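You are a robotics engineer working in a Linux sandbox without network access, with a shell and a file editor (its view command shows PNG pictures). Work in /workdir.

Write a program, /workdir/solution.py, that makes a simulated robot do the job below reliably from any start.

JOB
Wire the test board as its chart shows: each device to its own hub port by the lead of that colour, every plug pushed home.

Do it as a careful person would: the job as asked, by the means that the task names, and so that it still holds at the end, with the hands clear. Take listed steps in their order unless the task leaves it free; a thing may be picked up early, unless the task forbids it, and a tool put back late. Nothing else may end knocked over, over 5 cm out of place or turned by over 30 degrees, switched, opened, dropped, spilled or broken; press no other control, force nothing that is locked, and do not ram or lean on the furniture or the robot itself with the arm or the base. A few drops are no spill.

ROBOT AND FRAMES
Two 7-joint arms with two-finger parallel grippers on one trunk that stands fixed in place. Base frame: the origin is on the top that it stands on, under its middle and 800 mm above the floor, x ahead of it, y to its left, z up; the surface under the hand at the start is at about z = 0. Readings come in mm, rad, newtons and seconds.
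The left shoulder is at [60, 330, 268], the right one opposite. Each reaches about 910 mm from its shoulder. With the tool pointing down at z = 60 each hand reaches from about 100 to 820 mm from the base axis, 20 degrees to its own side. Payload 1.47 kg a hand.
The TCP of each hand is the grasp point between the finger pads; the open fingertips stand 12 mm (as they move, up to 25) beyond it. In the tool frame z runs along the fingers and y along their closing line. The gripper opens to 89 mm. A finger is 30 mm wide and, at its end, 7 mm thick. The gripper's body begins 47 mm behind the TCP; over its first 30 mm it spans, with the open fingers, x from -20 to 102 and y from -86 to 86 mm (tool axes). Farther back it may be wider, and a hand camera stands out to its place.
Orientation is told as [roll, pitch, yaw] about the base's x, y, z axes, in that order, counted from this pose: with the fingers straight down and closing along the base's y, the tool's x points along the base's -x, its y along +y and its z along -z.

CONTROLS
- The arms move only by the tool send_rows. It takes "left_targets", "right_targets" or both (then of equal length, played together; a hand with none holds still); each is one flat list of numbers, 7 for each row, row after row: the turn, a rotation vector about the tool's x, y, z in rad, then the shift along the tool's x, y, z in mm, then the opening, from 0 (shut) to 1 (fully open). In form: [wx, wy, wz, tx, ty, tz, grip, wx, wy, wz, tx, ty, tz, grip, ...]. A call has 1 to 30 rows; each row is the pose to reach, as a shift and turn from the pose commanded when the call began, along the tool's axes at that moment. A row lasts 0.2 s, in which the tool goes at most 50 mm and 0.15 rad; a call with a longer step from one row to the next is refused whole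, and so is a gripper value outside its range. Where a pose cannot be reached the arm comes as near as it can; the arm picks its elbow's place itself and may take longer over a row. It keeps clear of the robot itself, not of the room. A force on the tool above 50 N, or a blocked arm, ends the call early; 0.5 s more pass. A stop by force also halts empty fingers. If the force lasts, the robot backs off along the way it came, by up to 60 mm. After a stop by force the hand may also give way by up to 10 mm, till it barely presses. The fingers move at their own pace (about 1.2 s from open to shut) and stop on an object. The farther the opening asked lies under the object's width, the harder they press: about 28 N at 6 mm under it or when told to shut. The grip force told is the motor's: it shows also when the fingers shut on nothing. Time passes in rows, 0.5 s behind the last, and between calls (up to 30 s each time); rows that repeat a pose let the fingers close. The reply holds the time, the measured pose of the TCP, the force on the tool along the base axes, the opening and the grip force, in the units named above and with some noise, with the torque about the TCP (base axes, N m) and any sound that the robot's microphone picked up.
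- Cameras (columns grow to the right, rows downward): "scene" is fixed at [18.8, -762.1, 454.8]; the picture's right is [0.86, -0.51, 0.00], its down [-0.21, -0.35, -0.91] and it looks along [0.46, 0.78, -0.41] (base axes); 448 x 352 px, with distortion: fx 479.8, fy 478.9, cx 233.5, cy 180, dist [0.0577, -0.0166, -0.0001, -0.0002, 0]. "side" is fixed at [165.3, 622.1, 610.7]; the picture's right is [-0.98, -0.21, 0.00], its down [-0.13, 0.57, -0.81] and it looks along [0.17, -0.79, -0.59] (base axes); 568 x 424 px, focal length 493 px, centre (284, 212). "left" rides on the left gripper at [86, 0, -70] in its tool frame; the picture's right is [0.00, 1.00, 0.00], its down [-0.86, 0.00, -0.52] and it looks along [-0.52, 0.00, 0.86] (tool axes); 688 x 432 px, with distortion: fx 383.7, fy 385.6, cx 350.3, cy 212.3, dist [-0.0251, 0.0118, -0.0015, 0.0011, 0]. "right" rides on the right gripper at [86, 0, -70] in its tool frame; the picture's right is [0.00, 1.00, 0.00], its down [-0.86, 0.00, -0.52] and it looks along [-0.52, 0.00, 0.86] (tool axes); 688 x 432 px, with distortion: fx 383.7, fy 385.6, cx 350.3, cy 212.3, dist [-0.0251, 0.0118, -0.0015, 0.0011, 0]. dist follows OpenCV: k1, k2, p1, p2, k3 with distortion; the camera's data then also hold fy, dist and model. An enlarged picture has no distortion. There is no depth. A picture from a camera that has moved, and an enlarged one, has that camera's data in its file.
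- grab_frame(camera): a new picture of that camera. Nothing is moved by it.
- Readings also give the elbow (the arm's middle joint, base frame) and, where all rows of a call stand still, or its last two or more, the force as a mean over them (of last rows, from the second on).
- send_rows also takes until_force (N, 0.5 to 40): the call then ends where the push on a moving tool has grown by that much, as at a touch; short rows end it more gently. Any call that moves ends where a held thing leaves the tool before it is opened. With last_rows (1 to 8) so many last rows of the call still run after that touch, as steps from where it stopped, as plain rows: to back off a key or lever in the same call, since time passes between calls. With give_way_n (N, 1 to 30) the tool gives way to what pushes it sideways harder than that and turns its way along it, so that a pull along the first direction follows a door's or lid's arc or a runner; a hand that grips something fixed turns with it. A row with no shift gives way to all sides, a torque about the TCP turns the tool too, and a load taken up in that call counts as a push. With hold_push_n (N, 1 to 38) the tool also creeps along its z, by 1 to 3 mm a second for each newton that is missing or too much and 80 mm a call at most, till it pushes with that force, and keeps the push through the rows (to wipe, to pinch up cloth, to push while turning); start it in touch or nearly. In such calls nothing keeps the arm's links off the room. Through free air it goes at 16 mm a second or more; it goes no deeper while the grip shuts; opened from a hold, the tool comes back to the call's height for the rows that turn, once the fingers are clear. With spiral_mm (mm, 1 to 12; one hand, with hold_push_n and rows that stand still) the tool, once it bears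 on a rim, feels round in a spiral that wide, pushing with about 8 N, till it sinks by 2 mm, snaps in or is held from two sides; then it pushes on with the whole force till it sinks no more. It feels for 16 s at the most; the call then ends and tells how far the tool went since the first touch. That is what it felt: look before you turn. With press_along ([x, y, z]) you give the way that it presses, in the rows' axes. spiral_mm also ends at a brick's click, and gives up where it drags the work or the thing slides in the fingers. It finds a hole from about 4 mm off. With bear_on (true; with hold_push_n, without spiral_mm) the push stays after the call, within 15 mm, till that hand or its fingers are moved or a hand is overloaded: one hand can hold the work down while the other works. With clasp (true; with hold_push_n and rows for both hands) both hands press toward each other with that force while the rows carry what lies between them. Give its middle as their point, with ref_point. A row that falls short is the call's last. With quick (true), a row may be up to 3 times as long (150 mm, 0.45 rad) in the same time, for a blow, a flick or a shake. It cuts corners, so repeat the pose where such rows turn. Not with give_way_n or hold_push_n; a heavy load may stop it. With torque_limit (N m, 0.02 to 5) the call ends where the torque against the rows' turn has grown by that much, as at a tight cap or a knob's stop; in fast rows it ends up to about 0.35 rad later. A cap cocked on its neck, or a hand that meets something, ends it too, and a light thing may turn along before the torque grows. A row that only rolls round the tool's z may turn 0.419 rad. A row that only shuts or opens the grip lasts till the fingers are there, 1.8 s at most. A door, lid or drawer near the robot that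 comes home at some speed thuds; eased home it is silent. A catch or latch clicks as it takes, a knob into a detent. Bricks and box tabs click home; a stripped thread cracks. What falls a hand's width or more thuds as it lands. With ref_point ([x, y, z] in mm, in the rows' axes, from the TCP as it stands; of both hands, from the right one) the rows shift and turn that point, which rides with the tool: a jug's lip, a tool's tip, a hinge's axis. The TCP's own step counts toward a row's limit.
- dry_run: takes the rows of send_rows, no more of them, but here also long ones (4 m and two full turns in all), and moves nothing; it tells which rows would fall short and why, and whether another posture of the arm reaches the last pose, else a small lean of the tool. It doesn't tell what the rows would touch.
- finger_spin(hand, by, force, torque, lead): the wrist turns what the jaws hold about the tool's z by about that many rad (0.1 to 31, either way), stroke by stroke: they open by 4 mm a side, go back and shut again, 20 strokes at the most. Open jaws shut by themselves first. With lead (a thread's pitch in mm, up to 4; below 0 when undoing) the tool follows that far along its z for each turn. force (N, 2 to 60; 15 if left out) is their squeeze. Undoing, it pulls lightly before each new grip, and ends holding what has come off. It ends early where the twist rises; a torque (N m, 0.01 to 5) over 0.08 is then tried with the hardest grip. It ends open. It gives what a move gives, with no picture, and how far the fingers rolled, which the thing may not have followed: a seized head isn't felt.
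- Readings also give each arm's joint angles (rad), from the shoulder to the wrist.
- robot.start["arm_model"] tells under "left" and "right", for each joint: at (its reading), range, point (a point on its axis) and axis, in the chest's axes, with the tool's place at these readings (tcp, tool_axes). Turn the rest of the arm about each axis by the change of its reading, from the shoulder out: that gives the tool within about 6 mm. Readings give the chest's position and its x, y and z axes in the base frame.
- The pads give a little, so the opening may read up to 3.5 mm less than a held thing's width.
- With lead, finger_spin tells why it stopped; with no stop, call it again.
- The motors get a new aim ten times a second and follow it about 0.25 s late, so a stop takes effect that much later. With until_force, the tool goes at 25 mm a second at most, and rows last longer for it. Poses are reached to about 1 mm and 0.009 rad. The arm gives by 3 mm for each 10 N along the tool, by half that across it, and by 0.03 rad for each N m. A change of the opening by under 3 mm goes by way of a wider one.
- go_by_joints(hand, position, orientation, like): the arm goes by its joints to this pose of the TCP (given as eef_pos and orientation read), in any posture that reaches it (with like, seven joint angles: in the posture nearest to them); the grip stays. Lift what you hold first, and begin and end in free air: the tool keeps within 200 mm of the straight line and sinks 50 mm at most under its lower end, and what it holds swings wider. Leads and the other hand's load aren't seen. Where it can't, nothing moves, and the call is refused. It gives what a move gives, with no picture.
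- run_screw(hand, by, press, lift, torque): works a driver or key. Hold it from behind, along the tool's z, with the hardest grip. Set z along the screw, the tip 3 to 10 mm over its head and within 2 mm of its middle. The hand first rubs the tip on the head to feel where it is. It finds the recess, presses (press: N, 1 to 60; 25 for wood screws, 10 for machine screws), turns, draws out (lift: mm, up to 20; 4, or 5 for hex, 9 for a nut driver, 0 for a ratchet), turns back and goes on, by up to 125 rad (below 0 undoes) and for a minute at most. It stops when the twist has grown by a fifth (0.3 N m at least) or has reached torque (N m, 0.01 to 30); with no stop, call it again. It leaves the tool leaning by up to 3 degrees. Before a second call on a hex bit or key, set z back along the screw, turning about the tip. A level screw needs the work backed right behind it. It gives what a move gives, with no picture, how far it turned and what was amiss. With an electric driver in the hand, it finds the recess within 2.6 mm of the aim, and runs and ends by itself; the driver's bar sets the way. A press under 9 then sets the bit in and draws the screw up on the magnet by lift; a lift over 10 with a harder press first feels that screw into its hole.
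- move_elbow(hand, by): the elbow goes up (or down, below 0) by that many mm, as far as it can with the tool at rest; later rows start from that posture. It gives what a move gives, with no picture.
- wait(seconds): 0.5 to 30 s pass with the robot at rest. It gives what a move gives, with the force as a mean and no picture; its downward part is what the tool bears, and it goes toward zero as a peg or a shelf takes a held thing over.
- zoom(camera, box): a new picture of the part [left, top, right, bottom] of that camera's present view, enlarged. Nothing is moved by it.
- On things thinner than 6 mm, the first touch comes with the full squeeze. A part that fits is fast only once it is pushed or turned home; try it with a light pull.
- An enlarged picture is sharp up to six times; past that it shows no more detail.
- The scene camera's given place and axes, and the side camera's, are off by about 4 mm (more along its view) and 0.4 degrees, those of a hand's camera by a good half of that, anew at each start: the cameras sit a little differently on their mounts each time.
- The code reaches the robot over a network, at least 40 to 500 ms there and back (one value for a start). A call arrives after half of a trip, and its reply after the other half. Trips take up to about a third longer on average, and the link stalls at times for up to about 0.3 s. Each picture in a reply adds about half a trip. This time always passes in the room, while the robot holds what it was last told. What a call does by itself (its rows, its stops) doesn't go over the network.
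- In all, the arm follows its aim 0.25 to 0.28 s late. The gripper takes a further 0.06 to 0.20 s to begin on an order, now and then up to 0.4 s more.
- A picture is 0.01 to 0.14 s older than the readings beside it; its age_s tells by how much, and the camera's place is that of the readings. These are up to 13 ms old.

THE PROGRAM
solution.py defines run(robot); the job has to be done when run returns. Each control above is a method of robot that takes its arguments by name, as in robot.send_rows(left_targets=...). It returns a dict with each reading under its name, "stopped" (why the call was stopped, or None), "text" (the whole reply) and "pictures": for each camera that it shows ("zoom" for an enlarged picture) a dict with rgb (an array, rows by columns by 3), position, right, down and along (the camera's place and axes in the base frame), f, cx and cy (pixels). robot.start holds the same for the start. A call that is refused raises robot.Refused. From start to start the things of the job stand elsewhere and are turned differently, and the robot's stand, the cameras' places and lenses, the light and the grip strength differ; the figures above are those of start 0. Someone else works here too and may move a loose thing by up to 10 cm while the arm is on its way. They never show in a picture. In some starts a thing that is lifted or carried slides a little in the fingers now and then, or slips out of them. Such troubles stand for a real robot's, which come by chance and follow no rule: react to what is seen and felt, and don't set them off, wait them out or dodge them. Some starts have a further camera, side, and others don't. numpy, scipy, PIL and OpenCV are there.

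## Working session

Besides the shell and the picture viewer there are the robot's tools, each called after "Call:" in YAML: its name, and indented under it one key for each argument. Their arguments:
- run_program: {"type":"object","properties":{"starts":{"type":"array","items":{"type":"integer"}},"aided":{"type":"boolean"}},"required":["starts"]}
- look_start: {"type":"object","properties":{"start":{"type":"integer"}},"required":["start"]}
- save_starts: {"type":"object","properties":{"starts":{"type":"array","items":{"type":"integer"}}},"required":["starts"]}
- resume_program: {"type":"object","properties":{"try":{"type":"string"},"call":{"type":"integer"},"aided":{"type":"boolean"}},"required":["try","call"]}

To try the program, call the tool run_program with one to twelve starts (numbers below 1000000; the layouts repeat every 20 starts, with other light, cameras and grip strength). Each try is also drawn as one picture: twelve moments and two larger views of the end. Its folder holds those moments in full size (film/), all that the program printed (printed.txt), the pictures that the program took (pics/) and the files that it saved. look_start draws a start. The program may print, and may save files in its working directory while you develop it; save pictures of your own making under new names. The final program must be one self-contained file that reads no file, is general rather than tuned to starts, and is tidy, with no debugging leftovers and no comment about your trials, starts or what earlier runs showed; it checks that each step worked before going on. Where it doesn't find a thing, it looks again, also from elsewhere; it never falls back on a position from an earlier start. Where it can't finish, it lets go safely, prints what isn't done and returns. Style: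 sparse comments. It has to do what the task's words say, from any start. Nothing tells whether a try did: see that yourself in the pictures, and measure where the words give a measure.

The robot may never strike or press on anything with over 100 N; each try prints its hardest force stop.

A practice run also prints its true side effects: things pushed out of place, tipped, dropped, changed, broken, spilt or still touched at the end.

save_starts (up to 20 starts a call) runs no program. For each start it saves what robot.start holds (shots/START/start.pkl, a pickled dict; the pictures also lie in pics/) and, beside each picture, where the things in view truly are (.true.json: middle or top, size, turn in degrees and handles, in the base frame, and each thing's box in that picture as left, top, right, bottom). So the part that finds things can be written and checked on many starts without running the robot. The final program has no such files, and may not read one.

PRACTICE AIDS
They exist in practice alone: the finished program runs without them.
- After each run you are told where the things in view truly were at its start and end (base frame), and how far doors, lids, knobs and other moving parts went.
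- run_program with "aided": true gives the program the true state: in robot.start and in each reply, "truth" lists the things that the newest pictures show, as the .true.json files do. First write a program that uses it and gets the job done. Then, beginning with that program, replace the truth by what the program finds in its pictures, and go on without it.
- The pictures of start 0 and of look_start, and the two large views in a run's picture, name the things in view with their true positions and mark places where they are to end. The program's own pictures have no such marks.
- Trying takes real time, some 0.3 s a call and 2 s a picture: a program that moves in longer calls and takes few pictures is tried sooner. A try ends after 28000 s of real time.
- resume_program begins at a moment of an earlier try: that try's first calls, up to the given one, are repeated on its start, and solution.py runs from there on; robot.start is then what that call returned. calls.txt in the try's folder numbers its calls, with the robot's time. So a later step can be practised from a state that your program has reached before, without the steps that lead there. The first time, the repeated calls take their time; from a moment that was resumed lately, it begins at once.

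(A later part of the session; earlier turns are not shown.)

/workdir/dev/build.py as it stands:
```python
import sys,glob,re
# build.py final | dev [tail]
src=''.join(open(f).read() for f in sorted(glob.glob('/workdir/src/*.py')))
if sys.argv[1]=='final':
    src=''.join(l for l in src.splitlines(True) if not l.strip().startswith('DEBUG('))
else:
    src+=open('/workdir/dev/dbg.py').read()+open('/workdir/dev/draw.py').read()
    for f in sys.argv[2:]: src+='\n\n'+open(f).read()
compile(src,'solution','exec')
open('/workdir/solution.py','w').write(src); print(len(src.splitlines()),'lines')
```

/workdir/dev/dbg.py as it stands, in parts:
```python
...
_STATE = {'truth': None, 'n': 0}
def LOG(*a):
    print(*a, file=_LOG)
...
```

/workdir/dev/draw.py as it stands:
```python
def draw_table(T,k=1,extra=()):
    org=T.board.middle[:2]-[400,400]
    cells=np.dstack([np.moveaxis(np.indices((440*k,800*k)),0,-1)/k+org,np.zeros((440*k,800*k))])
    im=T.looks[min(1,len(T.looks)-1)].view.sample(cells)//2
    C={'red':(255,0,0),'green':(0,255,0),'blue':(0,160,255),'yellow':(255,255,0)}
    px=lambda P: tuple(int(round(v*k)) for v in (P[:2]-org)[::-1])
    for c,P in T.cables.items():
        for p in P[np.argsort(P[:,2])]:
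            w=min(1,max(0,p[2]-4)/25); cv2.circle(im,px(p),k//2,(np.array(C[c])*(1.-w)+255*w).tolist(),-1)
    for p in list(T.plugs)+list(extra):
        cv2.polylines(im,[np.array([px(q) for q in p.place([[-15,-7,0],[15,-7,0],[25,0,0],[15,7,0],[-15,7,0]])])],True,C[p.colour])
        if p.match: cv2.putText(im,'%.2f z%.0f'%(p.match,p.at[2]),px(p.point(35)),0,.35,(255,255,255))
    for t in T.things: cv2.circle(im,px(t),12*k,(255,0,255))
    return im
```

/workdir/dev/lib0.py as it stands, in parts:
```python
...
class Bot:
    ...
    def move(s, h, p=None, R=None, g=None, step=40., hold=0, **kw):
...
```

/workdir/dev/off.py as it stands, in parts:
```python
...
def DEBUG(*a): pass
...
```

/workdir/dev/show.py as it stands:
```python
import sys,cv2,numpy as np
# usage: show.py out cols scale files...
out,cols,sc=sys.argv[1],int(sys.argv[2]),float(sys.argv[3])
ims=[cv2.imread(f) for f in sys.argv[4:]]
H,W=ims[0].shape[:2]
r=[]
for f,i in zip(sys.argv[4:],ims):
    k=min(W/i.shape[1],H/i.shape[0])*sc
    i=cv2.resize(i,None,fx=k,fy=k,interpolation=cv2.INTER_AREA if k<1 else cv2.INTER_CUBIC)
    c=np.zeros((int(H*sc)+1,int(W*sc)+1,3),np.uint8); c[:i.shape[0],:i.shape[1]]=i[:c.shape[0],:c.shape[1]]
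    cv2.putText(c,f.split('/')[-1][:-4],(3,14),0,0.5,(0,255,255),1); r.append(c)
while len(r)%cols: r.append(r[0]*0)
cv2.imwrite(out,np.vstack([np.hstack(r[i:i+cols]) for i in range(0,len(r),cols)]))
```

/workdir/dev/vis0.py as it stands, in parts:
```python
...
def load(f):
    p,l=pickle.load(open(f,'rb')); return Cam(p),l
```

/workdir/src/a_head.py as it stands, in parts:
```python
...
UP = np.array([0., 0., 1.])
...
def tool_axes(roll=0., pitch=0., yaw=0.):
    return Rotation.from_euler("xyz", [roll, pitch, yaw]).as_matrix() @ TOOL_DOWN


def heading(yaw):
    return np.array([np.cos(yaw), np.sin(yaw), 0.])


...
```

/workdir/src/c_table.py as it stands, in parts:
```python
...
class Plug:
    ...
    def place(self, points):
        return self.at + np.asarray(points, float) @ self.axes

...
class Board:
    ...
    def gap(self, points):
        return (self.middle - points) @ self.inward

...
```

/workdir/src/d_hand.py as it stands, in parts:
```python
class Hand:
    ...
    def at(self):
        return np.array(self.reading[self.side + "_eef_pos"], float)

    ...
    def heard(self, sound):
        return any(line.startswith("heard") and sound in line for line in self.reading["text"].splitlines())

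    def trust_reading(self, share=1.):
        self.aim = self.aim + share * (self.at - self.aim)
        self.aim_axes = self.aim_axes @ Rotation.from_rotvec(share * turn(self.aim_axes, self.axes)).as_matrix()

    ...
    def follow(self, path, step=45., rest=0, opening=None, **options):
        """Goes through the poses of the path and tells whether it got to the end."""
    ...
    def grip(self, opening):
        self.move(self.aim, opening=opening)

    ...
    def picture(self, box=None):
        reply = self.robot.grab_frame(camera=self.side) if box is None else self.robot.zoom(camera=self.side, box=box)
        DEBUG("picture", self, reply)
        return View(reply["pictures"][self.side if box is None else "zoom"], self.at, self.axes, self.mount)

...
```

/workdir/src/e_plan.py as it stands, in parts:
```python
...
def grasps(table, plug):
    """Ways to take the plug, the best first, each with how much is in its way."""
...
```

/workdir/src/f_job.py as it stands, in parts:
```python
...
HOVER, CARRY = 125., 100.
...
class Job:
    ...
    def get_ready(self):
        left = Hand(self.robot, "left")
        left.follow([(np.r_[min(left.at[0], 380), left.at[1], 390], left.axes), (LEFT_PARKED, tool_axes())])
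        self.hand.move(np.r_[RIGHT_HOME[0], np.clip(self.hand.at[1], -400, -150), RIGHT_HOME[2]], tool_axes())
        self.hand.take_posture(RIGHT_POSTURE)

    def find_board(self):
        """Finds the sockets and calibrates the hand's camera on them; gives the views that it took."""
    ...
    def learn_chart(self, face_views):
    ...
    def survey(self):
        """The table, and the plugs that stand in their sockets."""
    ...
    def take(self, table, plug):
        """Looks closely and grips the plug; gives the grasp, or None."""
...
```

```bash
cd /workdir; cat > dev/e8.py <<'E'
import os
SHOULDERS=np.array([[60.,-330.,268.],[60.,330.,268.]])
def leaning(at, yaw):
    out=(at-SHOULDERS[0])*[1,1,0]; far=np.linalg.norm(out)
    lean=np.clip((np.hypot(far-76,at[2]-21)-580)/200,0,.9)
    return at, Rotation.from_rotvec(lean*np.cross(out/far,UP)).as_matrix()@tool_axes(yaw=yaw)
def peel(at,yaw):
    P=[]
    for hh,b in ((40,10),(80,32),(120,62),(160,98),(220,125),(320,95)):
        while np.linalg.norm((at-b*heading(yaw)-SHOULDERS)[:,:2],axis=1).min()<235 and b>0: b-=3
        P.append(leaning(at-b*heading(yaw)+hh*UP,yaw))
    return P
def side(job,tag):
    r=job.robot.grab_frame(camera='scene'); _STATE['n']+=1; t=r['truth']; t=t['things'] if isinstance(t,dict) else t
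    _pickle.dump(dict(at=job.hand.at,axes=job.hand.axes,mount=job.hand.mount,width=0,truth=t), open('pic%03d.pkl' % _STATE['n'], 'wb'))
    LOG('SIDE',tag,_STATE['n'],[(x['name'][:8],x['centre']) for x in t if 'yellow plug' in x['name']])
def seat2(job, table, grasp, socket, mode):
    hand, board = job.hand, job.board
    plug=grasp.plug
    axes = tool_axes(yaw=board.yaw)
    held = np.array([grasp.along, 0., hand.at[2] - plug.at[2]])
    home = board.home(plug.colour, socket).place(held)
    ready = home - 18 * board.inward
    top=ready*[1,1,0]-12*board.inward
    if mode=='low':
        lifted = hand.aim * [1, 1, 0] + CARRY * UP
        lifted -= max(0., 50 - board.gap(lifted)) * board.inward
        ok=hand.follow([(lifted,hand.aim_axes),(top+100*UP,axes)],step=5.,until_force=5)
    elif mode=='peel':
        ok=hand.follow(peel(hand.aim,grasp.yaw)+[(top-10*board.inward+230*UP,axes)],step=14.,rest=1)
    else:
        partner=[p for p in table.plugs if p.colour==plug.colour and p is not job.chosen][0]
        over=partner.at*[1,1,0]+40*board.inward
        ok=hand.follow(peel(hand.aim,grasp.yaw)[:5],step=5.,until_force=4)
        side(job,'peeled %s'%ok)
        ok=hand.follow([leaning(over+z*UP-b*board.inward,board.yaw) for z,b in ((330,110),(430,50),(545,20))],step=5.,until_force=4)
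        side(job,'hang %s'%ok)
        a=board.yaw+1.2
        spot=board.sockets[0]*[1,1,0]-105*board.inward+35*board.left
        touch=spot+25*heading(a)+55*board.inward
        start=touch+15*heading(a)+545*UP
        ok=hand.follow([leaning(p,board.yaw) for p in np.linspace(hand.aim,start,6)[1:]],step=14.,rest=8)
        side(job,'over %s'%ok)
        ok=hand.follow([leaning(touch+z*UP-b*heading(a),board.yaw) for z,b in ((490,-15),(440,40),(350,130),(260,220))],step=10.,rest=1)
        side(job,'laid %s'%ok)
    DEBUG('carried',mode,ok)
    hand.follow([(top+100*UP,axes),(ready - 6 * board.inward, axes)],step=10.)
    hand.move(ready, step=3., rest=1)
    hand.picture([250, 200, 450, 380])
    hand.trust_reading()
    hand.move(home + 8 * board.inward, axes, step=2., until_force=25)
    DEBUG("seated", socket, hand.heard("snap"), hand.at - home)
    hand.grip(24.)
    hand.follow([(hand.aim - 3 * board.inward, axes), (hand.aim - 6 * board.inward + 70 * UP, axes)], step=20.)
def run(robot):
    start=int(os.getcwd().split('start')[-1]); variant=(start//20)%3
    job=Job(robot); job.get_ready(); views=job.find_board(); job.learn_chart(views)
    _pickle.dump((job.board.sockets,job.hand.mount),open('cal.pkl','wb'))
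    R=[('red',0,6,'peel'),('red',0,2,'low')]; G=[('green',0,4,'peel'),('green',0,1,'low')]; Y=[('yellow',None,3,'hang'),('yellow',0,0,'low')]
    BL=[('blue',1,5,'low')]; BR=[('blue',0,7,'low')]
    order=[BL+R+G+Y+BR, [('blue',0,7,'peel'),('blue',0,5,'low')]+R+G+Y, R+BL+G+Y+BR][variant]
    for colour,k,socket,mode in order:
        table,seated=job.survey()
        P=sorted([p for p in table.plugs if p.colour==colour],key=lambda p:p.at[1])
        if k is not None: P=P[k:k+1]
        P=[(grasps(table,p)[0][0],i,p) for i,p in enumerate(P) if grasps(table,p)]
        LOG('NEXT',colour,socket,mode,[(c,p.at.round()) for c,i,p in P])
        if not P or min(P)[0]>=8: print('blocked',colour,socket); continue
        job.chosen=min(P)[2]
        grasp=job.take(table,job.chosen)
        if not grasp: print('not taken',colour,socket); continue
        if mode=='hang' and sum(p.colour==colour for p in table.plugs)<2: print('no partner'); return
        seat2(job,table,grasp,socket,mode)
    table,seated=job.survey(); print('seated',sorted(seated))
E
python3 dev/build.py dev dev/e8.py
```

```text
975 lines
```

Call:
run_program:
  starts: [0,12,18,20,32,38,40,52,58]
  aided: true

```text
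start 0: the program ran to its end; ended at 355 s after 167 calls; force stops 0; side effects: none; picture: runs/009_start0/film.png
truly, at the start (base frame, mm): green lead middle [210.0, 193.0, 3.0]; green plug middle [338.0, 163.0, 7.0], turned -118.0 degrees; green plug middle [308.0, 106.0, 7.0], turned -118.0 degrees; red lead middle [212.0, -13.0, 5.0]; red plug middle [334.0, 17.0, 7.0], turned -95.0 degrees; red plug middle [342.0, -48.0, 7.0], turned -90.0 degrees; blue lead middle [238.0, -72.0, 3.0]; blue plug middle [365.0, -91.0, 7.0], turned -117.0 degrees; blue plug middle [342.0, -155.0, 7.0], turned -111.0 degrees; yellow lead middle [266.0, -226.0, 3.0]; yellow plug middle [396.0, -213.0, 7.0], turned -98.0 degrees; yellow plug middle [387.0, -277.0, 7.0], turned -98.0 degrees; blue chip capsule middle [162.0, 215.0, 6.0], turned 180.0 degrees
truly, at the end (base frame, mm): green lead middle [318.0, -2.0, 21.0]; green plug middle [439.0, 80.0, 40.0], turned -90.0 degrees; green plug middle [439.0, -79.0, 40.0], turned -90.0 degrees; red lead middle [322.0, -102.0, 21.0]; red plug middle [438.0, -3.0, 41.0], turned -90.0 degrees; red plug middle [439.0, -200.0, 40.0], turned -90.0 degrees; blue lead middle [297.0, -104.0, 11.0]; blue plug middle [439.0, -117.0, 40.0], turned -90.0 degrees; blue plug middle [380.0, -185.0, 7.0], turned -109.0 degrees; yellow lead middle [302.0, 55.0, 13.0]; yellow plug middle [356.0, 232.0, 7.0], turned -28.0 degrees; yellow plug middle [439.0, -41.0, 40.0], turned -90.0 degrees; carrier leaflet middle [449.0, 520.0, 133.0], turned -90.0 degrees
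blocked yellow 0
blocked blue 7
seated [1, 2, 3, 4, 5, 6]

start 12: the program ran to its end; ended at 320 s after 168 calls; force stops 0; side effects: none; picture: runs/009_start12/film.png
truly, at the start (base frame, mm): green lead middle [166.0, 98.0, 4.0]; green plug middle [289.0, 144.0, 7.0], turned -84.0 degrees; green plug middle [296.0, 80.0, 7.0], turned -84.0 degrees; red lead middle [282.0, 81.0, 3.0]; red plug middle [404.0, 129.0, 7.0], turned -83.0 degrees; red plug middle [412.0, 65.0, 7.0], turned -83.0 degrees; blue lead middle [239.0, -139.0, 4.0]; blue plug middle [366.0, -93.0, 7.0], turned -84.0 degrees; blue plug middle [364.0, -162.0, 7.0], turned -83.0 degrees; yellow lead middle [246.0, -217.0, 3.0]; yellow plug middle [377.0, -221.0, 7.0], turned -100.0 degrees; yellow plug middle [359.0, -281.0, 7.0], turned -107.0 degrees; blue chip capsule middle [162.0, 215.0, 6.0], turned 180.0 degrees; brass ballast ring middle [172.0, 265.0, 6.0], turned 180.0 degrees
truly, at the end (base frame, mm): green lead middle [284.0, 44.0, 12.0]; green plug middle [288.0, 167.0, 7.0], turned -38.0 degrees; green plug middle [439.0, 80.0, 40.0], turned -90.0 degrees; red lead middle [322.0, -102.0, 18.0]; red plug middle [439.0, -3.0, 40.0], turned -90.0 degrees; red plug middle [439.0, -200.0, 40.0], turned -90.0 degrees; blue lead middle [297.0, -118.0, 11.0]; blue plug middle [439.0, -117.0, 40.0], turned -90.0 degrees; blue plug middle [395.0, -176.0, 7.0], turned -95.0 degrees; yellow lead middle [304.0, 54.0, 12.0]; yellow plug middle [358.0, 231.0, 7.0], turned -24.0 degrees; yellow plug middle [439.0, -41.0, 40.0], turned -90.0 degrees; carrier leaflet middle [449.0, 520.0, 133.0], turned -90.0 degrees; red funnel insert middle [230.0, 445.0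, 14.0], turned 180.0 degrees; numbered carrier body middle [168.0, 442.0, 15.0], turned -160.0 degrees; ribbed carrier foot middle [197.0, 510.0, 9.0], turned 180.0 degrees
blocked yellow 0
blocked blue 7
seated [1, 2, 3, 5, 6]

start 18: the program ran to its end; ended at 396 s after 194 calls; force stops 0; side effects: none; picture: runs/009_start18/film.png
truly, at the start (base frame, mm): green lead middle [203.0, 159.0, 3.0]; green plug middle [334.0, 137.0, 7.0], turned -117.0 degrees; green plug middle [305.0, 80.0, 7.0], turned -117.0 degrees; red lead middle [272.0, 27.0, 3.0]; red plug middle [401.0, 12.0, 7.0], turned -111.0 degrees; red plug middle [379.0, -48.0, 7.0], turned -111.0 degrees; blue lead middle [268.0, -174.0, 4.0]; blue plug middle [381.0, -118.0, 7.0], turned -75.0 degrees; blue plug middle [398.0, -180.0, 7.0], turned -75.0 degrees; yellow lead middle [186.0, -175.0, 3.0]; yellow plug middle [315.0, -192.0, 7.0], turned -112.0 degrees; yellow plug middle [292.0, -252.0, 7.0], turned -112.0 degrees; blue chip capsule middle [162.0, 215.0, 6.0], turned 180.0 degrees; brass ballast ring middle [172.0, 265.0, 6.0], turned 180.0 degrees
truly, at the end (base frame, mm): green lead middle [318.0, -5.0, 18.0]; green plug middle [438.0, 80.0, 39.0], turned -90.0 degrees; green plug middle [439.0, -79.0, 40.0], turned -90.0 degrees; red lead middle [322.0, -103.0, 20.0]; red plug middle [439.0, -3.0, 40.0], turned -90.0 degrees; red plug middle [439.0, -200.0, 40.0], turned -91.0 degrees; blue lead middle [320.0, -196.0, 21.0]; blue plug middle [439.0, -117.0, 40.0], turned -90.0 degrees; blue plug middle [438.0, -285.0, 40.0], turned -90.0 degrees; yellow lead middle [323.0, 58.0, 20.0]; yellow plug middle [439.0, 165.0, 39.0], turned -90.0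 degrees; yellow plug middle [439.0, -41.0, 40.0], turned -90.0 degrees; carrier leaflet middle [449.0, 520.0, 133.0], turned -90.0 degrees; blue chip capsule middle [162.0, 216.0, 6.0], turned -180.0 degrees; red funnel insert middle [230.0, 445.0, 14.0], turned 180.0 degrees; brass ballast ring middle [172.0, 265.0, 6.0], turned 180.0 degrees
seated [0, 1, 2, 3, 4, 5, 6, 7]

start 20: the program ran to its end; ended at 290 s after 162 calls; force stops 0; side effects: none; picture: runs/009_start20/film.png
truly, at the start (base frame, mm): green lead middle [210.0, 193.0, 3.0]; green plug middle [338.0, 163.0, 7.0], turned -118.0 degrees; green plug middle [308.0, 106.0, 7.0], turned -118.0 degrees; red lead middle [212.0, -13.0, 5.0]; red plug middle [334.0, 17.0, 7.0], turned -95.0 degrees; red plug middle [342.0, -48.0, 7.0], turned -90.0 degrees; blue lead middle [238.0, -72.0, 3.0]; blue plug middle [365.0, -91.0, 7.0], turned -117.0 degrees; blue plug middle [342.0, -155.0, 7.0], turned -111.0 degrees; yellow lead middle [266.0, -226.0, 3.0]; yellow plug middle [396.0, -213.0, 7.0], turned -98.0 degrees; yellow plug middle [387.0, -277.0, 7.0], turned -98.0 degrees; blue chip capsule middle [162.0, 215.0, 6.0], turned 180.0 degrees
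truly, at the end (base frame, mm): green lead middle [318.0, 0.0, 20.0]; green plug middle [439.0, 80.0, 40.0], turned -90.0 degrees; green plug middle [438.0, -79.0, 39.0], turned -90.0 degrees; red lead middle [320.0, -102.0, 19.0]; red plug middle [439.0, -3.0, 40.0], turned -90.0 degrees; red plug middle [436.0, -200.0, 38.0], turned -90.0 degrees; blue lead middle [319.0, -200.0, 20.0]; blue plug middle [439.0, -117.0, 40.0], turned -90.0 degrees; blue plug middle [439.0, -285.0, 40.0], turned -90.0 degrees; yellow lead middle [266.0, -226.0, 3.0]; yellow plug middle [396.0, -213.0, 7.0], turned -98.0 degrees; yellow plug middle [387.0, -277.0, 7.0], turned -98.0 degrees; carrier leaflet middle [449.0, 520.0, 133.0], turned -90.0 degrees; red funnel insert middle [230.0, 445.0, 14.0], turned 180.0 degrees; numbered carrier body middle [168.0, 442.0, 15.0], turned -160.0 degrees; ribbed carrier foot middle [197.0, 510.0, 9.0], turned 180.0 degrees
not taken yellow 3
blocked yellow 0
seated [1, 2, 4, 5, 6, 7]

start 32: the program ran to its end; ended at 319 s after 156 calls; force stops 0; side effects: none; picture: runs/009_start32/film.png
truly, at the start (base frame, mm): green lead middle [166.0, 98.0, 4.0]; green plug middle [289.0, 144.0, 7.0], turned -84.0 degrees; green plug middle [296.0, 80.0, 7.0], turned -84.0 degrees; red lead middle [282.0, 81.0, 3.0]; red plug middle [404.0, 129.0, 7.0], turned -83.0 degrees; red plug middle [412.0, 65.0, 7.0], turned -83.0 degrees; blue lead middle [239.0, -139.0, 4.0]; blue plug middle [366.0, -93.0, 7.0], turned -84.0 degrees; blue plug middle [364.0, -162.0, 7.0], turned -83.0 degrees; yellow lead middle [246.0, -217.0, 3.0]; yellow plug middle [377.0, -221.0, 7.0], turned -100.0 degrees; yellow plug middle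 [359.0, -281.0, 7.0], turned -107.0 degrees; blue chip capsule middle [162.0, 215.0, 6.0], turned 180.0 degrees; brass ballast ring middle [172.0, 265.0, 6.0], turned 180.0 degrees
truly, at the end (base frame, mm): green lead middle [318.0, -1.0, 20.0]; green plug middle [439.0, 80.0, 40.0], turned -90.0 degrees; green plug middle [438.0, -79.0, 39.0], turned -90.0 degrees; red lead middle [321.0, -102.0, 20.0]; red plug middle [439.0, -3.0, 40.0], turned -90.0 degrees; red plug middle [439.0, -200.0, 40.0], turned -90.0 degrees; blue lead middle [319.0, -201.0, 20.0]; blue plug middle [439.0, -117.0, 40.0], turned -90.0 degrees; blue plug middle [439.0, -285.0, 40.0], turned -90.0 degrees; yellow lead middle [246.0, -217.0, 3.0]; yellow plug middle [377.0, -221.0, 7.0], turned -101.0 degrees; yellow plug middle [359.0, -281.0, 7.0], turned -107.0 degrees; carrier leaflet middle [449.0, 520.0, 133.0], turned -90.0 degrees; red funnel insert middle [230.0, 445.0, 14.0], turned 180.0 degrees; numbered carrier body middle [168.0, 442.0, 15.0], turned -160.0 degrees; ribbed carrier foot middle [197.0, 510.0, 9.0], turned 180.0 degrees
blocked yellow 3
blocked yellow 0
seated [1, 2, 4, 5, 6, 7]

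start 38: the program ran to its end; ended at 293 s after 156 calls; force stops 0; side effects: none; picture: runs/009_start38/film.png
truly, at the start (base frame, mm): green lead middle [203.0, 159.0, 3.0]; green plug middle [334.0, 137.0, 7.0], turned -117.0 degrees; green plug middle [305.0, 80.0, 7.0], turned -117.0 degrees; red lead middle [272.0, 27.0, 3.0]; red plug middle [401.0, 12.0, 7.0], turned -111.0 degrees; red plug middle [379.0, -48.0, 7.0], turned -111.0 degrees; blue lead middle [268.0, -174.0, 4.0]; blue plug middle [381.0, -118.0, 7.0], turned -75.0 degrees; blue plug middle [398.0, -180.0, 7.0], turned -75.0 degrees; yellow lead middle [186.0, -175.0, 3.0]; yellow plug middle [315.0, -192.0, 7.0], turned -112.0 degrees; yellow plug middle [292.0, -252.0, 7.0], turned -112.0 degrees; blue chip capsule middle [162.0, 215.0, 6.0], turned 180.0 degrees
truly, at the end (base frame, mm): green lead middle [318.0, -5.0, 21.0]; green plug middle [439.0, 80.0, 40.0], turned -90.0 degrees; green plug middle [439.0, -79.0, 40.0], turned -90.0 degrees; red lead middle [322.0, -102.0, 20.0]; red plug middle [439.0, -3.0, 40.0], turned -90.0 degrees; red plug middle [439.0, -200.0, 40.0], turned -90.0 degrees; blue lead middle [311.0, -212.0, 14.0]; blue plug middle [425.0, -122.0, 7.0], turned -70.0 degrees; blue plug middle [439.0, -285.0, 40.0], turned -90.0 degrees; yellow lead middle [184.0, -174.0, 3.0]; yellow plug middle [313.0, -189.0, 7.0], turned -111.0 degrees; yellow plug middle [292.0, -252.0, 7.0], turned -112.0 degrees; carrier leaflet middle [449.0, 520.0, 133.0], turned -90.0 degrees
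blocked yellow 3
blocked yellow 0
seated [1, 2, 4, 6, 7]

start 40: the program ran to its end; ended at 351 s after 168 calls; force stops 0; side effects: none; picture: runs/009_start40/film.png
truly, at the start (base frame, mm): green lead middle [210.0, 193.0, 3.0]; green plug middle [338.0, 163.0, 7.0], turned -118.0 degrees; green plug middle [308.0, 106.0, 7.0], turned -118.0 degrees; red lead middle [212.0, -13.0, 5.0]; red plug middle [334.0, 17.0, 7.0], turned -95.0 degrees; red plug middle [342.0, -48.0, 7.0], turned -90.0 degrees; blue lead middle [238.0, -72.0, 3.0]; blue plug middle [365.0, -91.0, 7.0], turned -117.0 degrees; blue plug middle [342.0, -155.0, 7.0], turned -111.0 degrees; yellow lead middle [266.0, -226.0, 3.0]; yellow plug middle [396.0, -213.0, 7.0], turned -98.0 degrees; yellow plug middle [387.0, -277.0, 7.0], turned -98.0 degrees; blue chip capsule middle [162.0, 215.0, 6.0], turned 180.0 degrees
truly, at the end (base frame, mm): green lead middle [318.0, -2.0, 20.0]; green plug middle [439.0, 80.0, 40.0], turned -90.0 degrees; green plug middle [438.0, -79.0, 39.0], turned -90.0 degrees; red lead middle [322.0, -101.0, 21.0]; red plug middle [439.0, -3.0, 40.0], turned -90.0 degrees; red plug middle [438.0, -200.0, 40.0], turned -91.0 degrees; blue lead middle [291.0, -96.0, 11.0]; blue plug middle [439.0, -117.0, 40.0], turned -90.0 degrees; blue plug middle [363.0, -173.0, 7.0], turned -105.0 degrees; yellow lead middle [301.0, 56.0, 13.0]; yellow plug middle [353.0, 234.0, 7.0], turned -28.0 degrees; yellow plug middle [439.0, -41.0, 40.0], turned -90.0 degrees; carrier leaflet middle [449.0, 520.0, 133.0], turned -90.0 degrees; red funnel insert middle [230.0, 445.0, 14.0], turned 180.0 degrees; numbered carrier body middle [168.0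, 442.0, 15.0], turned -160.0 degrees; ribbed carrier foot middle [197.0, 510.0, 9.0], turned 180.0 degrees
blocked yellow 0
blocked blue 7
seated [1, 2, 3, 4, 5, 6]

start 52: the program ran to its end; ended at 326 s after 168 calls; force stops 0; side effects: none; picture: runs/009_start52/film.png
truly, at the start (base frame, mm): green lead middle [166.0, 98.0, 4.0]; green plug middle [289.0, 144.0, 7.0], turned -84.0 degrees; green plug middle [296.0, 80.0, 7.0], turned -84.0 degrees; red lead middle [282.0, 81.0, 3.0]; red plug middle [404.0, 129.0, 7.0], turned -83.0 degrees; red plug middle [412.0, 65.0, 7.0], turned -83.0 degrees; blue lead middle [239.0, -139.0, 4.0]; blue plug middle [366.0, -93.0, 7.0], turned -84.0 degrees; blue plug middle [364.0, -162.0, 7.0], turned -83.0 degrees; yellow lead middle [246.0, -217.0, 3.0]; yellow plug middle [377.0, -221.0, 7.0], turned -100.0 degrees; yellow plug middle [359.0, -281.0, 7.0], turned -107.0 degrees; blue chip capsule middle [162.0, 215.0, 6.0], turned 180.0 degrees
truly, at the end (base frame, mm): green lead middle [318.0, -1.0, 21.0]; green plug middle [439.0, 80.0, 40.0], turned -90.0 degrees; green plug middle [439.0, -79.0, 40.0], turned -90.0 degrees; red lead middle [322.0, -103.0, 19.0]; red plug middle [439.0, -3.0, 40.0], turned -90.0 degrees; red plug middle [439.0, -200.0, 40.0], turned -90.0 degrees; blue lead middle [297.0, -126.0, 11.0]; blue plug middle [439.0, -117.0, 40.0], turned -90.0 degrees; blue plug middle [400.0, -175.0, 7.0], turned -90.0 degrees; yellow lead middle [300.0, 52.0, 13.0]; yellow plug middle [353.0, 227.0, 7.0], turned -28.0 degrees; yellow plug middle [439.0, -41.0, 40.0], turned -90.0 degrees; carrier leaflet middle [449.0, 520.0, 133.0], turned -90.0 degrees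; red funnel insert middle [230.0, 445.0, 14.0], turned 180.0 degrees; numbered carrier body middle [168.0, 442.0, 15.0], turned -160.0 degrees; ribbed carrier foot middle [197.0, 510.0, 9.0], turned 180.0 degrees
blocked yellow 0
blocked blue 7
seated [1, 2, 3, 4, 5, 6]

start 58: the program ran to its end; ended at 329 s after 167 calls; force stops 0; side effects: none; picture: runs/009_start58/film.png
truly, at the start (base frame, mm): green lead middle [203.0, 159.0, 3.0]; green plug middle [334.0, 137.0, 7.0], turned -117.0 degrees; green plug middle [305.0, 80.0, 7.0], turned -117.0 degrees; red lead middle [272.0, 27.0, 3.0]; red plug middle [401.0, 12.0, 7.0], turned -111.0 degrees; red plug middle [379.0, -48.0, 7.0], turned -111.0 degrees; blue lead middle [268.0, -174.0, 4.0]; blue plug middle [381.0, -118.0, 7.0], turned -75.0 degrees; blue plug middle [398.0, -180.0, 7.0], turned -75.0 degrees; yellow lead middle [186.0, -175.0, 3.0]; yellow plug middle [315.0, -192.0, 7.0], turned -112.0 degrees; yellow plug middle [292.0, -252.0, 7.0], turned -112.0 degrees; blue chip capsule middle [162.0, 215.0, 6.0], turned 180.0 degrees
truly, at the end (base frame, mm): green lead middle [318.0, -4.0, 20.0]; green plug middle [439.0, 80.0, 40.0], turned -90.0 degrees; green plug middle [439.0, -79.0, 40.0], turned -90.0 degrees; red lead middle [322.0, -100.0, 21.0]; red plug middle [439.0, -3.0, 40.0], turned -90.0 degrees; red plug middle [439.0, -200.0, 40.0], turned -90.0 degrees; blue lead middle [301.0, -150.0, 11.0]; blue plug middle [439.0, -117.0, 40.0], turned -90.0 degrees; blue plug middle [403.0, -180.0, 7.0], turned -74.0 degrees; yellow lead middle [302.0, 54.0, 13.0]; yellow plug middle [356.0, 231.0, 7.0], turned -28.0 degrees; yellow plug middle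 [439.0, -41.0, 40.0], turned -90.0 degrees; carrier leaflet middle [449.0, 520.0, 133.0], turned -90.0 degrees
blocked yellow 0
blocked blue 7
seated [1, 2, 3, 4, 5, 6]
```

```bash
cd /workdir; python3 dev/show.py v/a.png 3 0.66 runs/009_start0/table*.png;  python3 dev/show.py v/b.png 3 0.66 $(for s in 0 12 18 20 32 38 40 52 58; do ls runs/009_start$s/table*.png | tail -1; done); grep -h -E "^(SIDE|carried|seated|NEXT)" runs/009_start0/log.txt | cut -c1-200; grep -E "^(SIDE|carried)" runs/009_start{12,18,58}/log.txt | grep -E "SIDE|False" | cut -c1-200
```

```text
NEXT blue 5 low [(0, array([365., -92.,   7.]))]
carried low True
seated 5 True [-0.13  0.06 -0.2 ]
NEXT red 6 peel [(0, array([341., -45.,   7.]))]
carried peel True
seated 6 True [ 0.64 -0.21 -0.29]
NEXT red 2 low [(0, array([343.,   8.,   7.]))]
carried low True
seated 2 True [0.94 0.18 0.35]
NEXT green 4 peel [(0, array([309., 106.,   7.]))]
carried peel True
seated 4 True [ 0.22 -0.11 -0.3 ]
NEXT green 1 low [(0, array([327., 153.,   7.]))]
carried low True
seated 1 True [ 0.77  0.08 -0.24]
NEXT yellow 3 hang [(0, array([ 387., -277.,    7.])), (5, array([ 396., -214.,    7.]))]
SIDE peeled True 39 [('yellow p', [393.0, -205.0, 7.0]), ('yellow p', [290.0, -262.0, 227.0])]
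SIDE hang True 40 [('yellow p', [352.0, -201.0, 104.0]), ('yellow p', [424.0, -212.0, 522.0])]
SIDE over True 41 [('yellow p', [367.0, 261.0, 97.0]), ('yellow p', [433.0, 253.0, 532.0])]
SIDE laid True 42 [('yellow p', [347.0, 246.0, 7.0]), ('yellow p', [339.0, 18.0, 235.0])]
carried hang True
seated 3 True [-0.5  -0.12 -0.36]
NEXT yellow 0 low []
NEXT blue 7 low [(292, array([ 381., -185.,    7.]))]
runs/009_start12/log.txt:SIDE peeled True 39 [('yellow p', [378.0, -208.0, 7.0]), ('yellow p', [291.0, -259.0, 228.0])]
runs/009_start12/log.txt:SIDE hang True 40 [('yellow p', [323.0, -211.0, 106.0]), ('yellow p', [403.0, -220.0, 521.0])]
runs/009_start12/log.txt:SIDE over True 41 [('yellow p', [366.0, 256.0, 97.0]), ('yellow p', [435.0, 253.0, 533.0])]
runs/009_start12/log.txt:SIDE laid True 42 [('yellow p', [348.0, 246.0, 8.0]), ('yellow p', [339.0, 19.0, 236.0])]
runs/009_start18/log.txt:SIDE peeled True 39 [('yellow p', [328.0, -157.0, 8.0]), ('yellow p', [286.0, -251.0, 226.0])]
runs/009_start18/log.txt:SIDE hang True 40 [('yellow p', [301.0, -171.0, 90.0]), ('yellow p', [346.0, -175.0, 520.0])]
runs/009_start18/log.txt:SIDE over True 41 [('yellow p', [370.0, 251.0, 93.0]), ('yellow p', [431.0, 252.0, 531.0])]
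runs/009_start18/log.txt:SIDE laid True 42 [('yellow p', [359.0, 255.0, 7.0]), ('yellow p', [337.0, 17.0, 235.0])]
runs/009_start58/log.txt:SIDE peeled True 39 [('yellow p', [321.0, -179.0, 7.0]), ('yellow p', [284.0, -249.0, 227.0])]
runs/009_start58/log.txt:SIDE hang True 40 [('yellow p', [276.0, -160.0, 110.0]), ('yellow p', [340.0, -193.0, 521.0])]
runs/009_start58/log.txt:SIDE over True 41 [('yellow p', [363.0, 257.0, 95.0]), ('yellow p', [433.0, 252.0, 531.0])]
runs/009_start58/log.txt:SIDE laid True 42 [('yellow p', [347.0, 245.0, 8.0]), ('yellow p', [337.0, 18.0, 236.0])]
```

View /workdir/v/a.png

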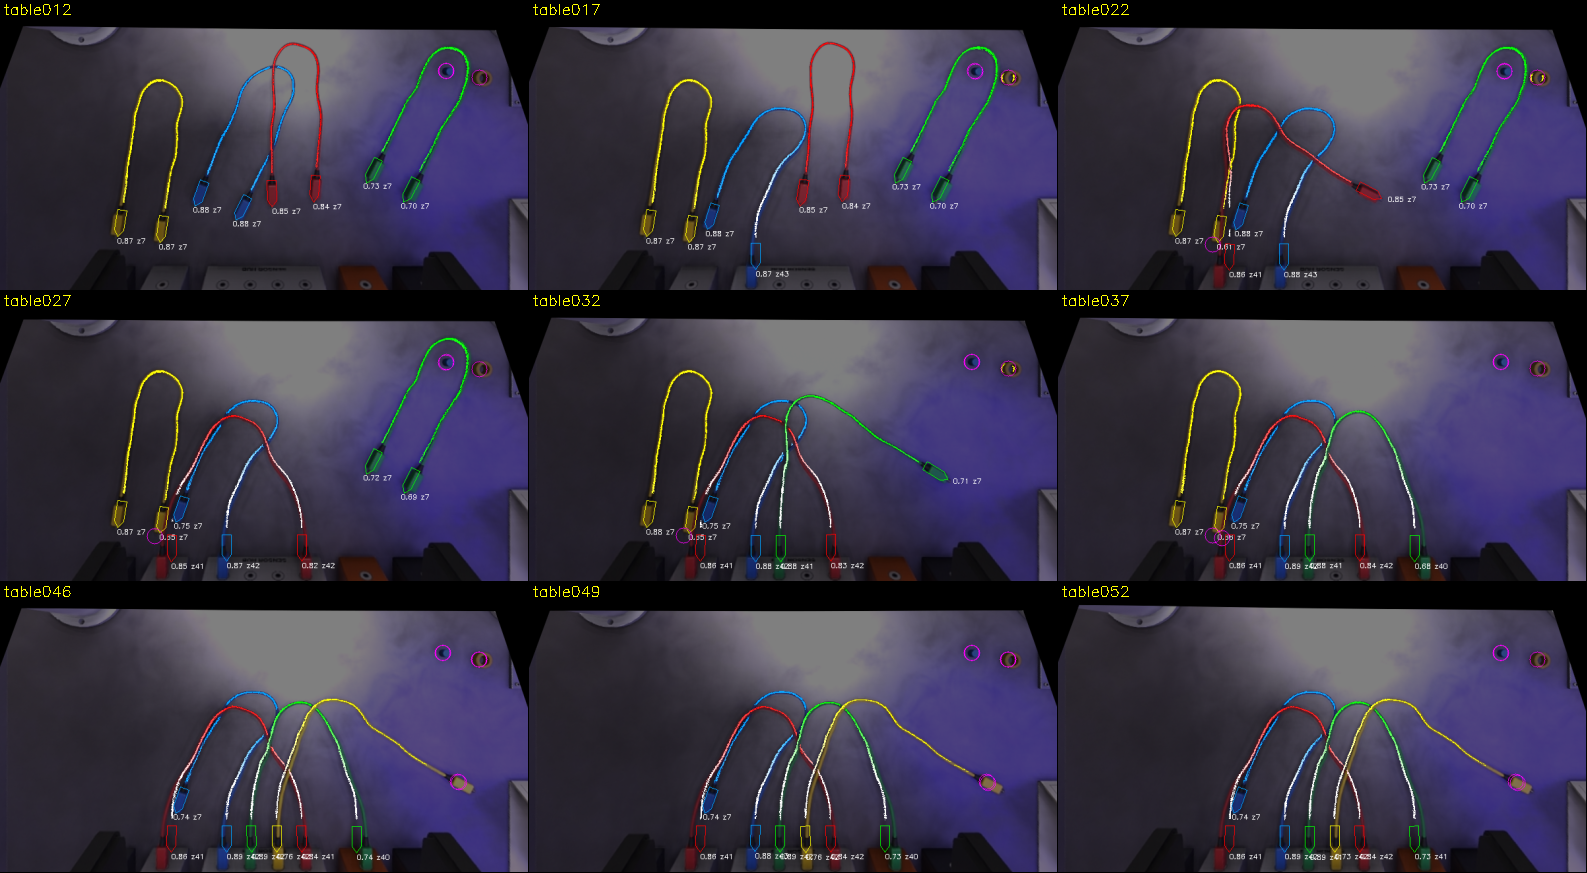

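View /workdir/v/b.png

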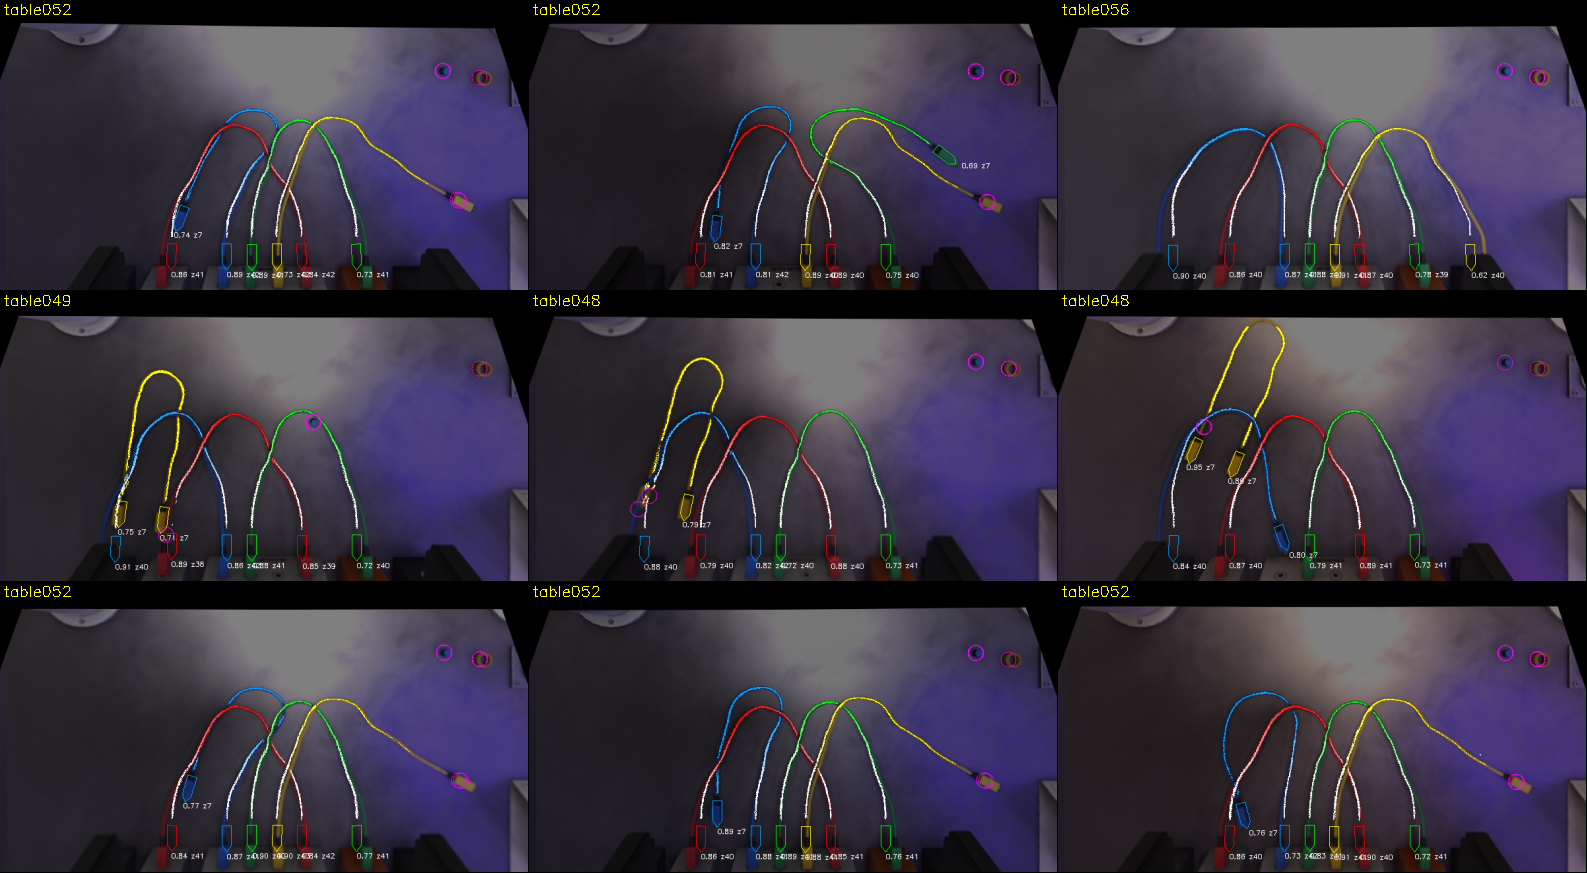

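```bash
cd /workdir; python3 dev/show.py v/a.png 3 0.66 $(ls runs/009_start20/table*.png | head -7 | tail -6) $(ls runs/009_start12/table*.png | head -6 | tail -3); grep -E "^(SIDE|carried|seated|NEXT|close)" runs/009_start20/log.txt | cut -c1-200; python3 - <<'E'
import pickle,glob
for f in sorted(glob.glob('/workdir/runs/009_start20/pic*.pkl')):
    m=pickle.load(open(f,'rb'))
    c=[(t['centre'],t.get('tilt')) for t in m['truth'] or [] if 'capsule' in t['name']]
    if c: print(f[-7:-4],c)
E
```

```text
NEXT blue 7 peel [(0, array([ 343., -155.,    7.]))]
close b 0.86 [0 0 0] 0 -> b 0.92 [0 0 0] 0 0 -5.0 -0.36 25.0
carried peel True
seated 7 True [ 0.32 -0.    0.27]
NEXT blue 5 low [(0, array([ 346., -111.,    7.]))]
close b 0.87 [ 0 -1  0] -1 -> b 0.89 [-1 -1  0] -0 0 -5.0 0.92 25.0
carried low True
seated 5 True [-0.55  0.43 -0.05]
NEXT red 6 peel [(0, array([341., -52.,   7.]))]
close r 0.84 [-1  0  0] -0 -> r 0.91 [-1  0  0] -0 0 -5.0 0.19 25.0
carried peel True
seated 6 True [-1.13  0.03 -0.86]
NEXT red 2 low [(0, array([316., -10.,   7.]))]
close r 0.82 [0 0 0] -1 -> r 0.89 [-1  0  0] -0 0 -5.0 1.17 25.0
carried low True
seated 2 True [ 0.76  0.13 -0.17]
NEXT green 4 peel [(0, array([308., 106.,   7.]))]
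close g 0.68 [-1  1  0] 1 -> g 0.92 [0 0 0] 1 0 -5.0 -0.47 25.0
carried peel False
seated 4 True [ 0.81  0.02 -0.76]
NEXT green 1 low [(0, array([348., 159.,   7.]))]
close g 0.71 [-1 -1  0] 1 -> g 0.84 [-1 -1  0] 0 0 -5.0 0.9 25.0
carried low True
seated 1 True [-1.35  0.26  0.28]
NEXT yellow 3 hang [(326, array([ 387., -276.,    7.])), (0, array([ 397., -214.,    7.]))]
close y 0.69 [ 0 -1  0] -1 -> y 0.93 [0 0 0] -0 0 -5.0 -0.15 25.0
NEXT yellow 0 low [(320, array([ 387., -277.,    7.]))]
001 [([162.0, 215.0, 6.0], 0)]
002 [([162.0, 215.0, 6.0], 0)]
003 [([162.0, 215.0, 6.0], 0)]
004 [([162.0, 215.0, 6.0], 0)]
005 [([162.0, 215.0, 6.0], 0)]
006 [([162.0, 215.0, 6.0], 0)]
012 [([162.0, 215.0, 6.0], 0)]
013 [([162.0, 215.0, 6.0], 0)]
017 [([162.0, 215.0, 6.0], 0)]
018 [([162.0, 215.0, 6.0], 0)]
019 [([162.0, 215.0, 6.0], 0)]
022 [([162.0, 215.0, 6.0], 0)]
023 [([162.0, 215.0, 6.0], 0)]
027 [([162.0, 215.0, 6.0], 0)]
028 [([162.0, 215.0, 6.0], 0)]
029 [([162.0, 215.0, 6.0], 0)]
030 [([162.0, 215.0, 6.0], 0)]
033 [([162.0, 215.0, 6.0], 0)]
034 [([231.0, 23.0, 6.0], 0)]
036 [([241.0, 15.0, 6.0], 0)]
037 [([241.0, 15.0, 6.0], 0)]
038 [([241.0, 15.0, 6.0], 0)]
039 [([250.0, 15.0, 6.0], 0)]
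040 [([252.0, 14.0, 6.0], 0)]
041 [([252.0, 14.0, 6.0], 0)]
043 [([252.0, 14.0, 6.0], 0)]
045 [([252.0, 14.0, 6.0], 0)]
046 [([252.0, 14.0, 6.0], 0)]
047 [([252.0, 14.0, 6.0], 0)]
048 [([252.0, 14.0, 6.0], 0)]
```

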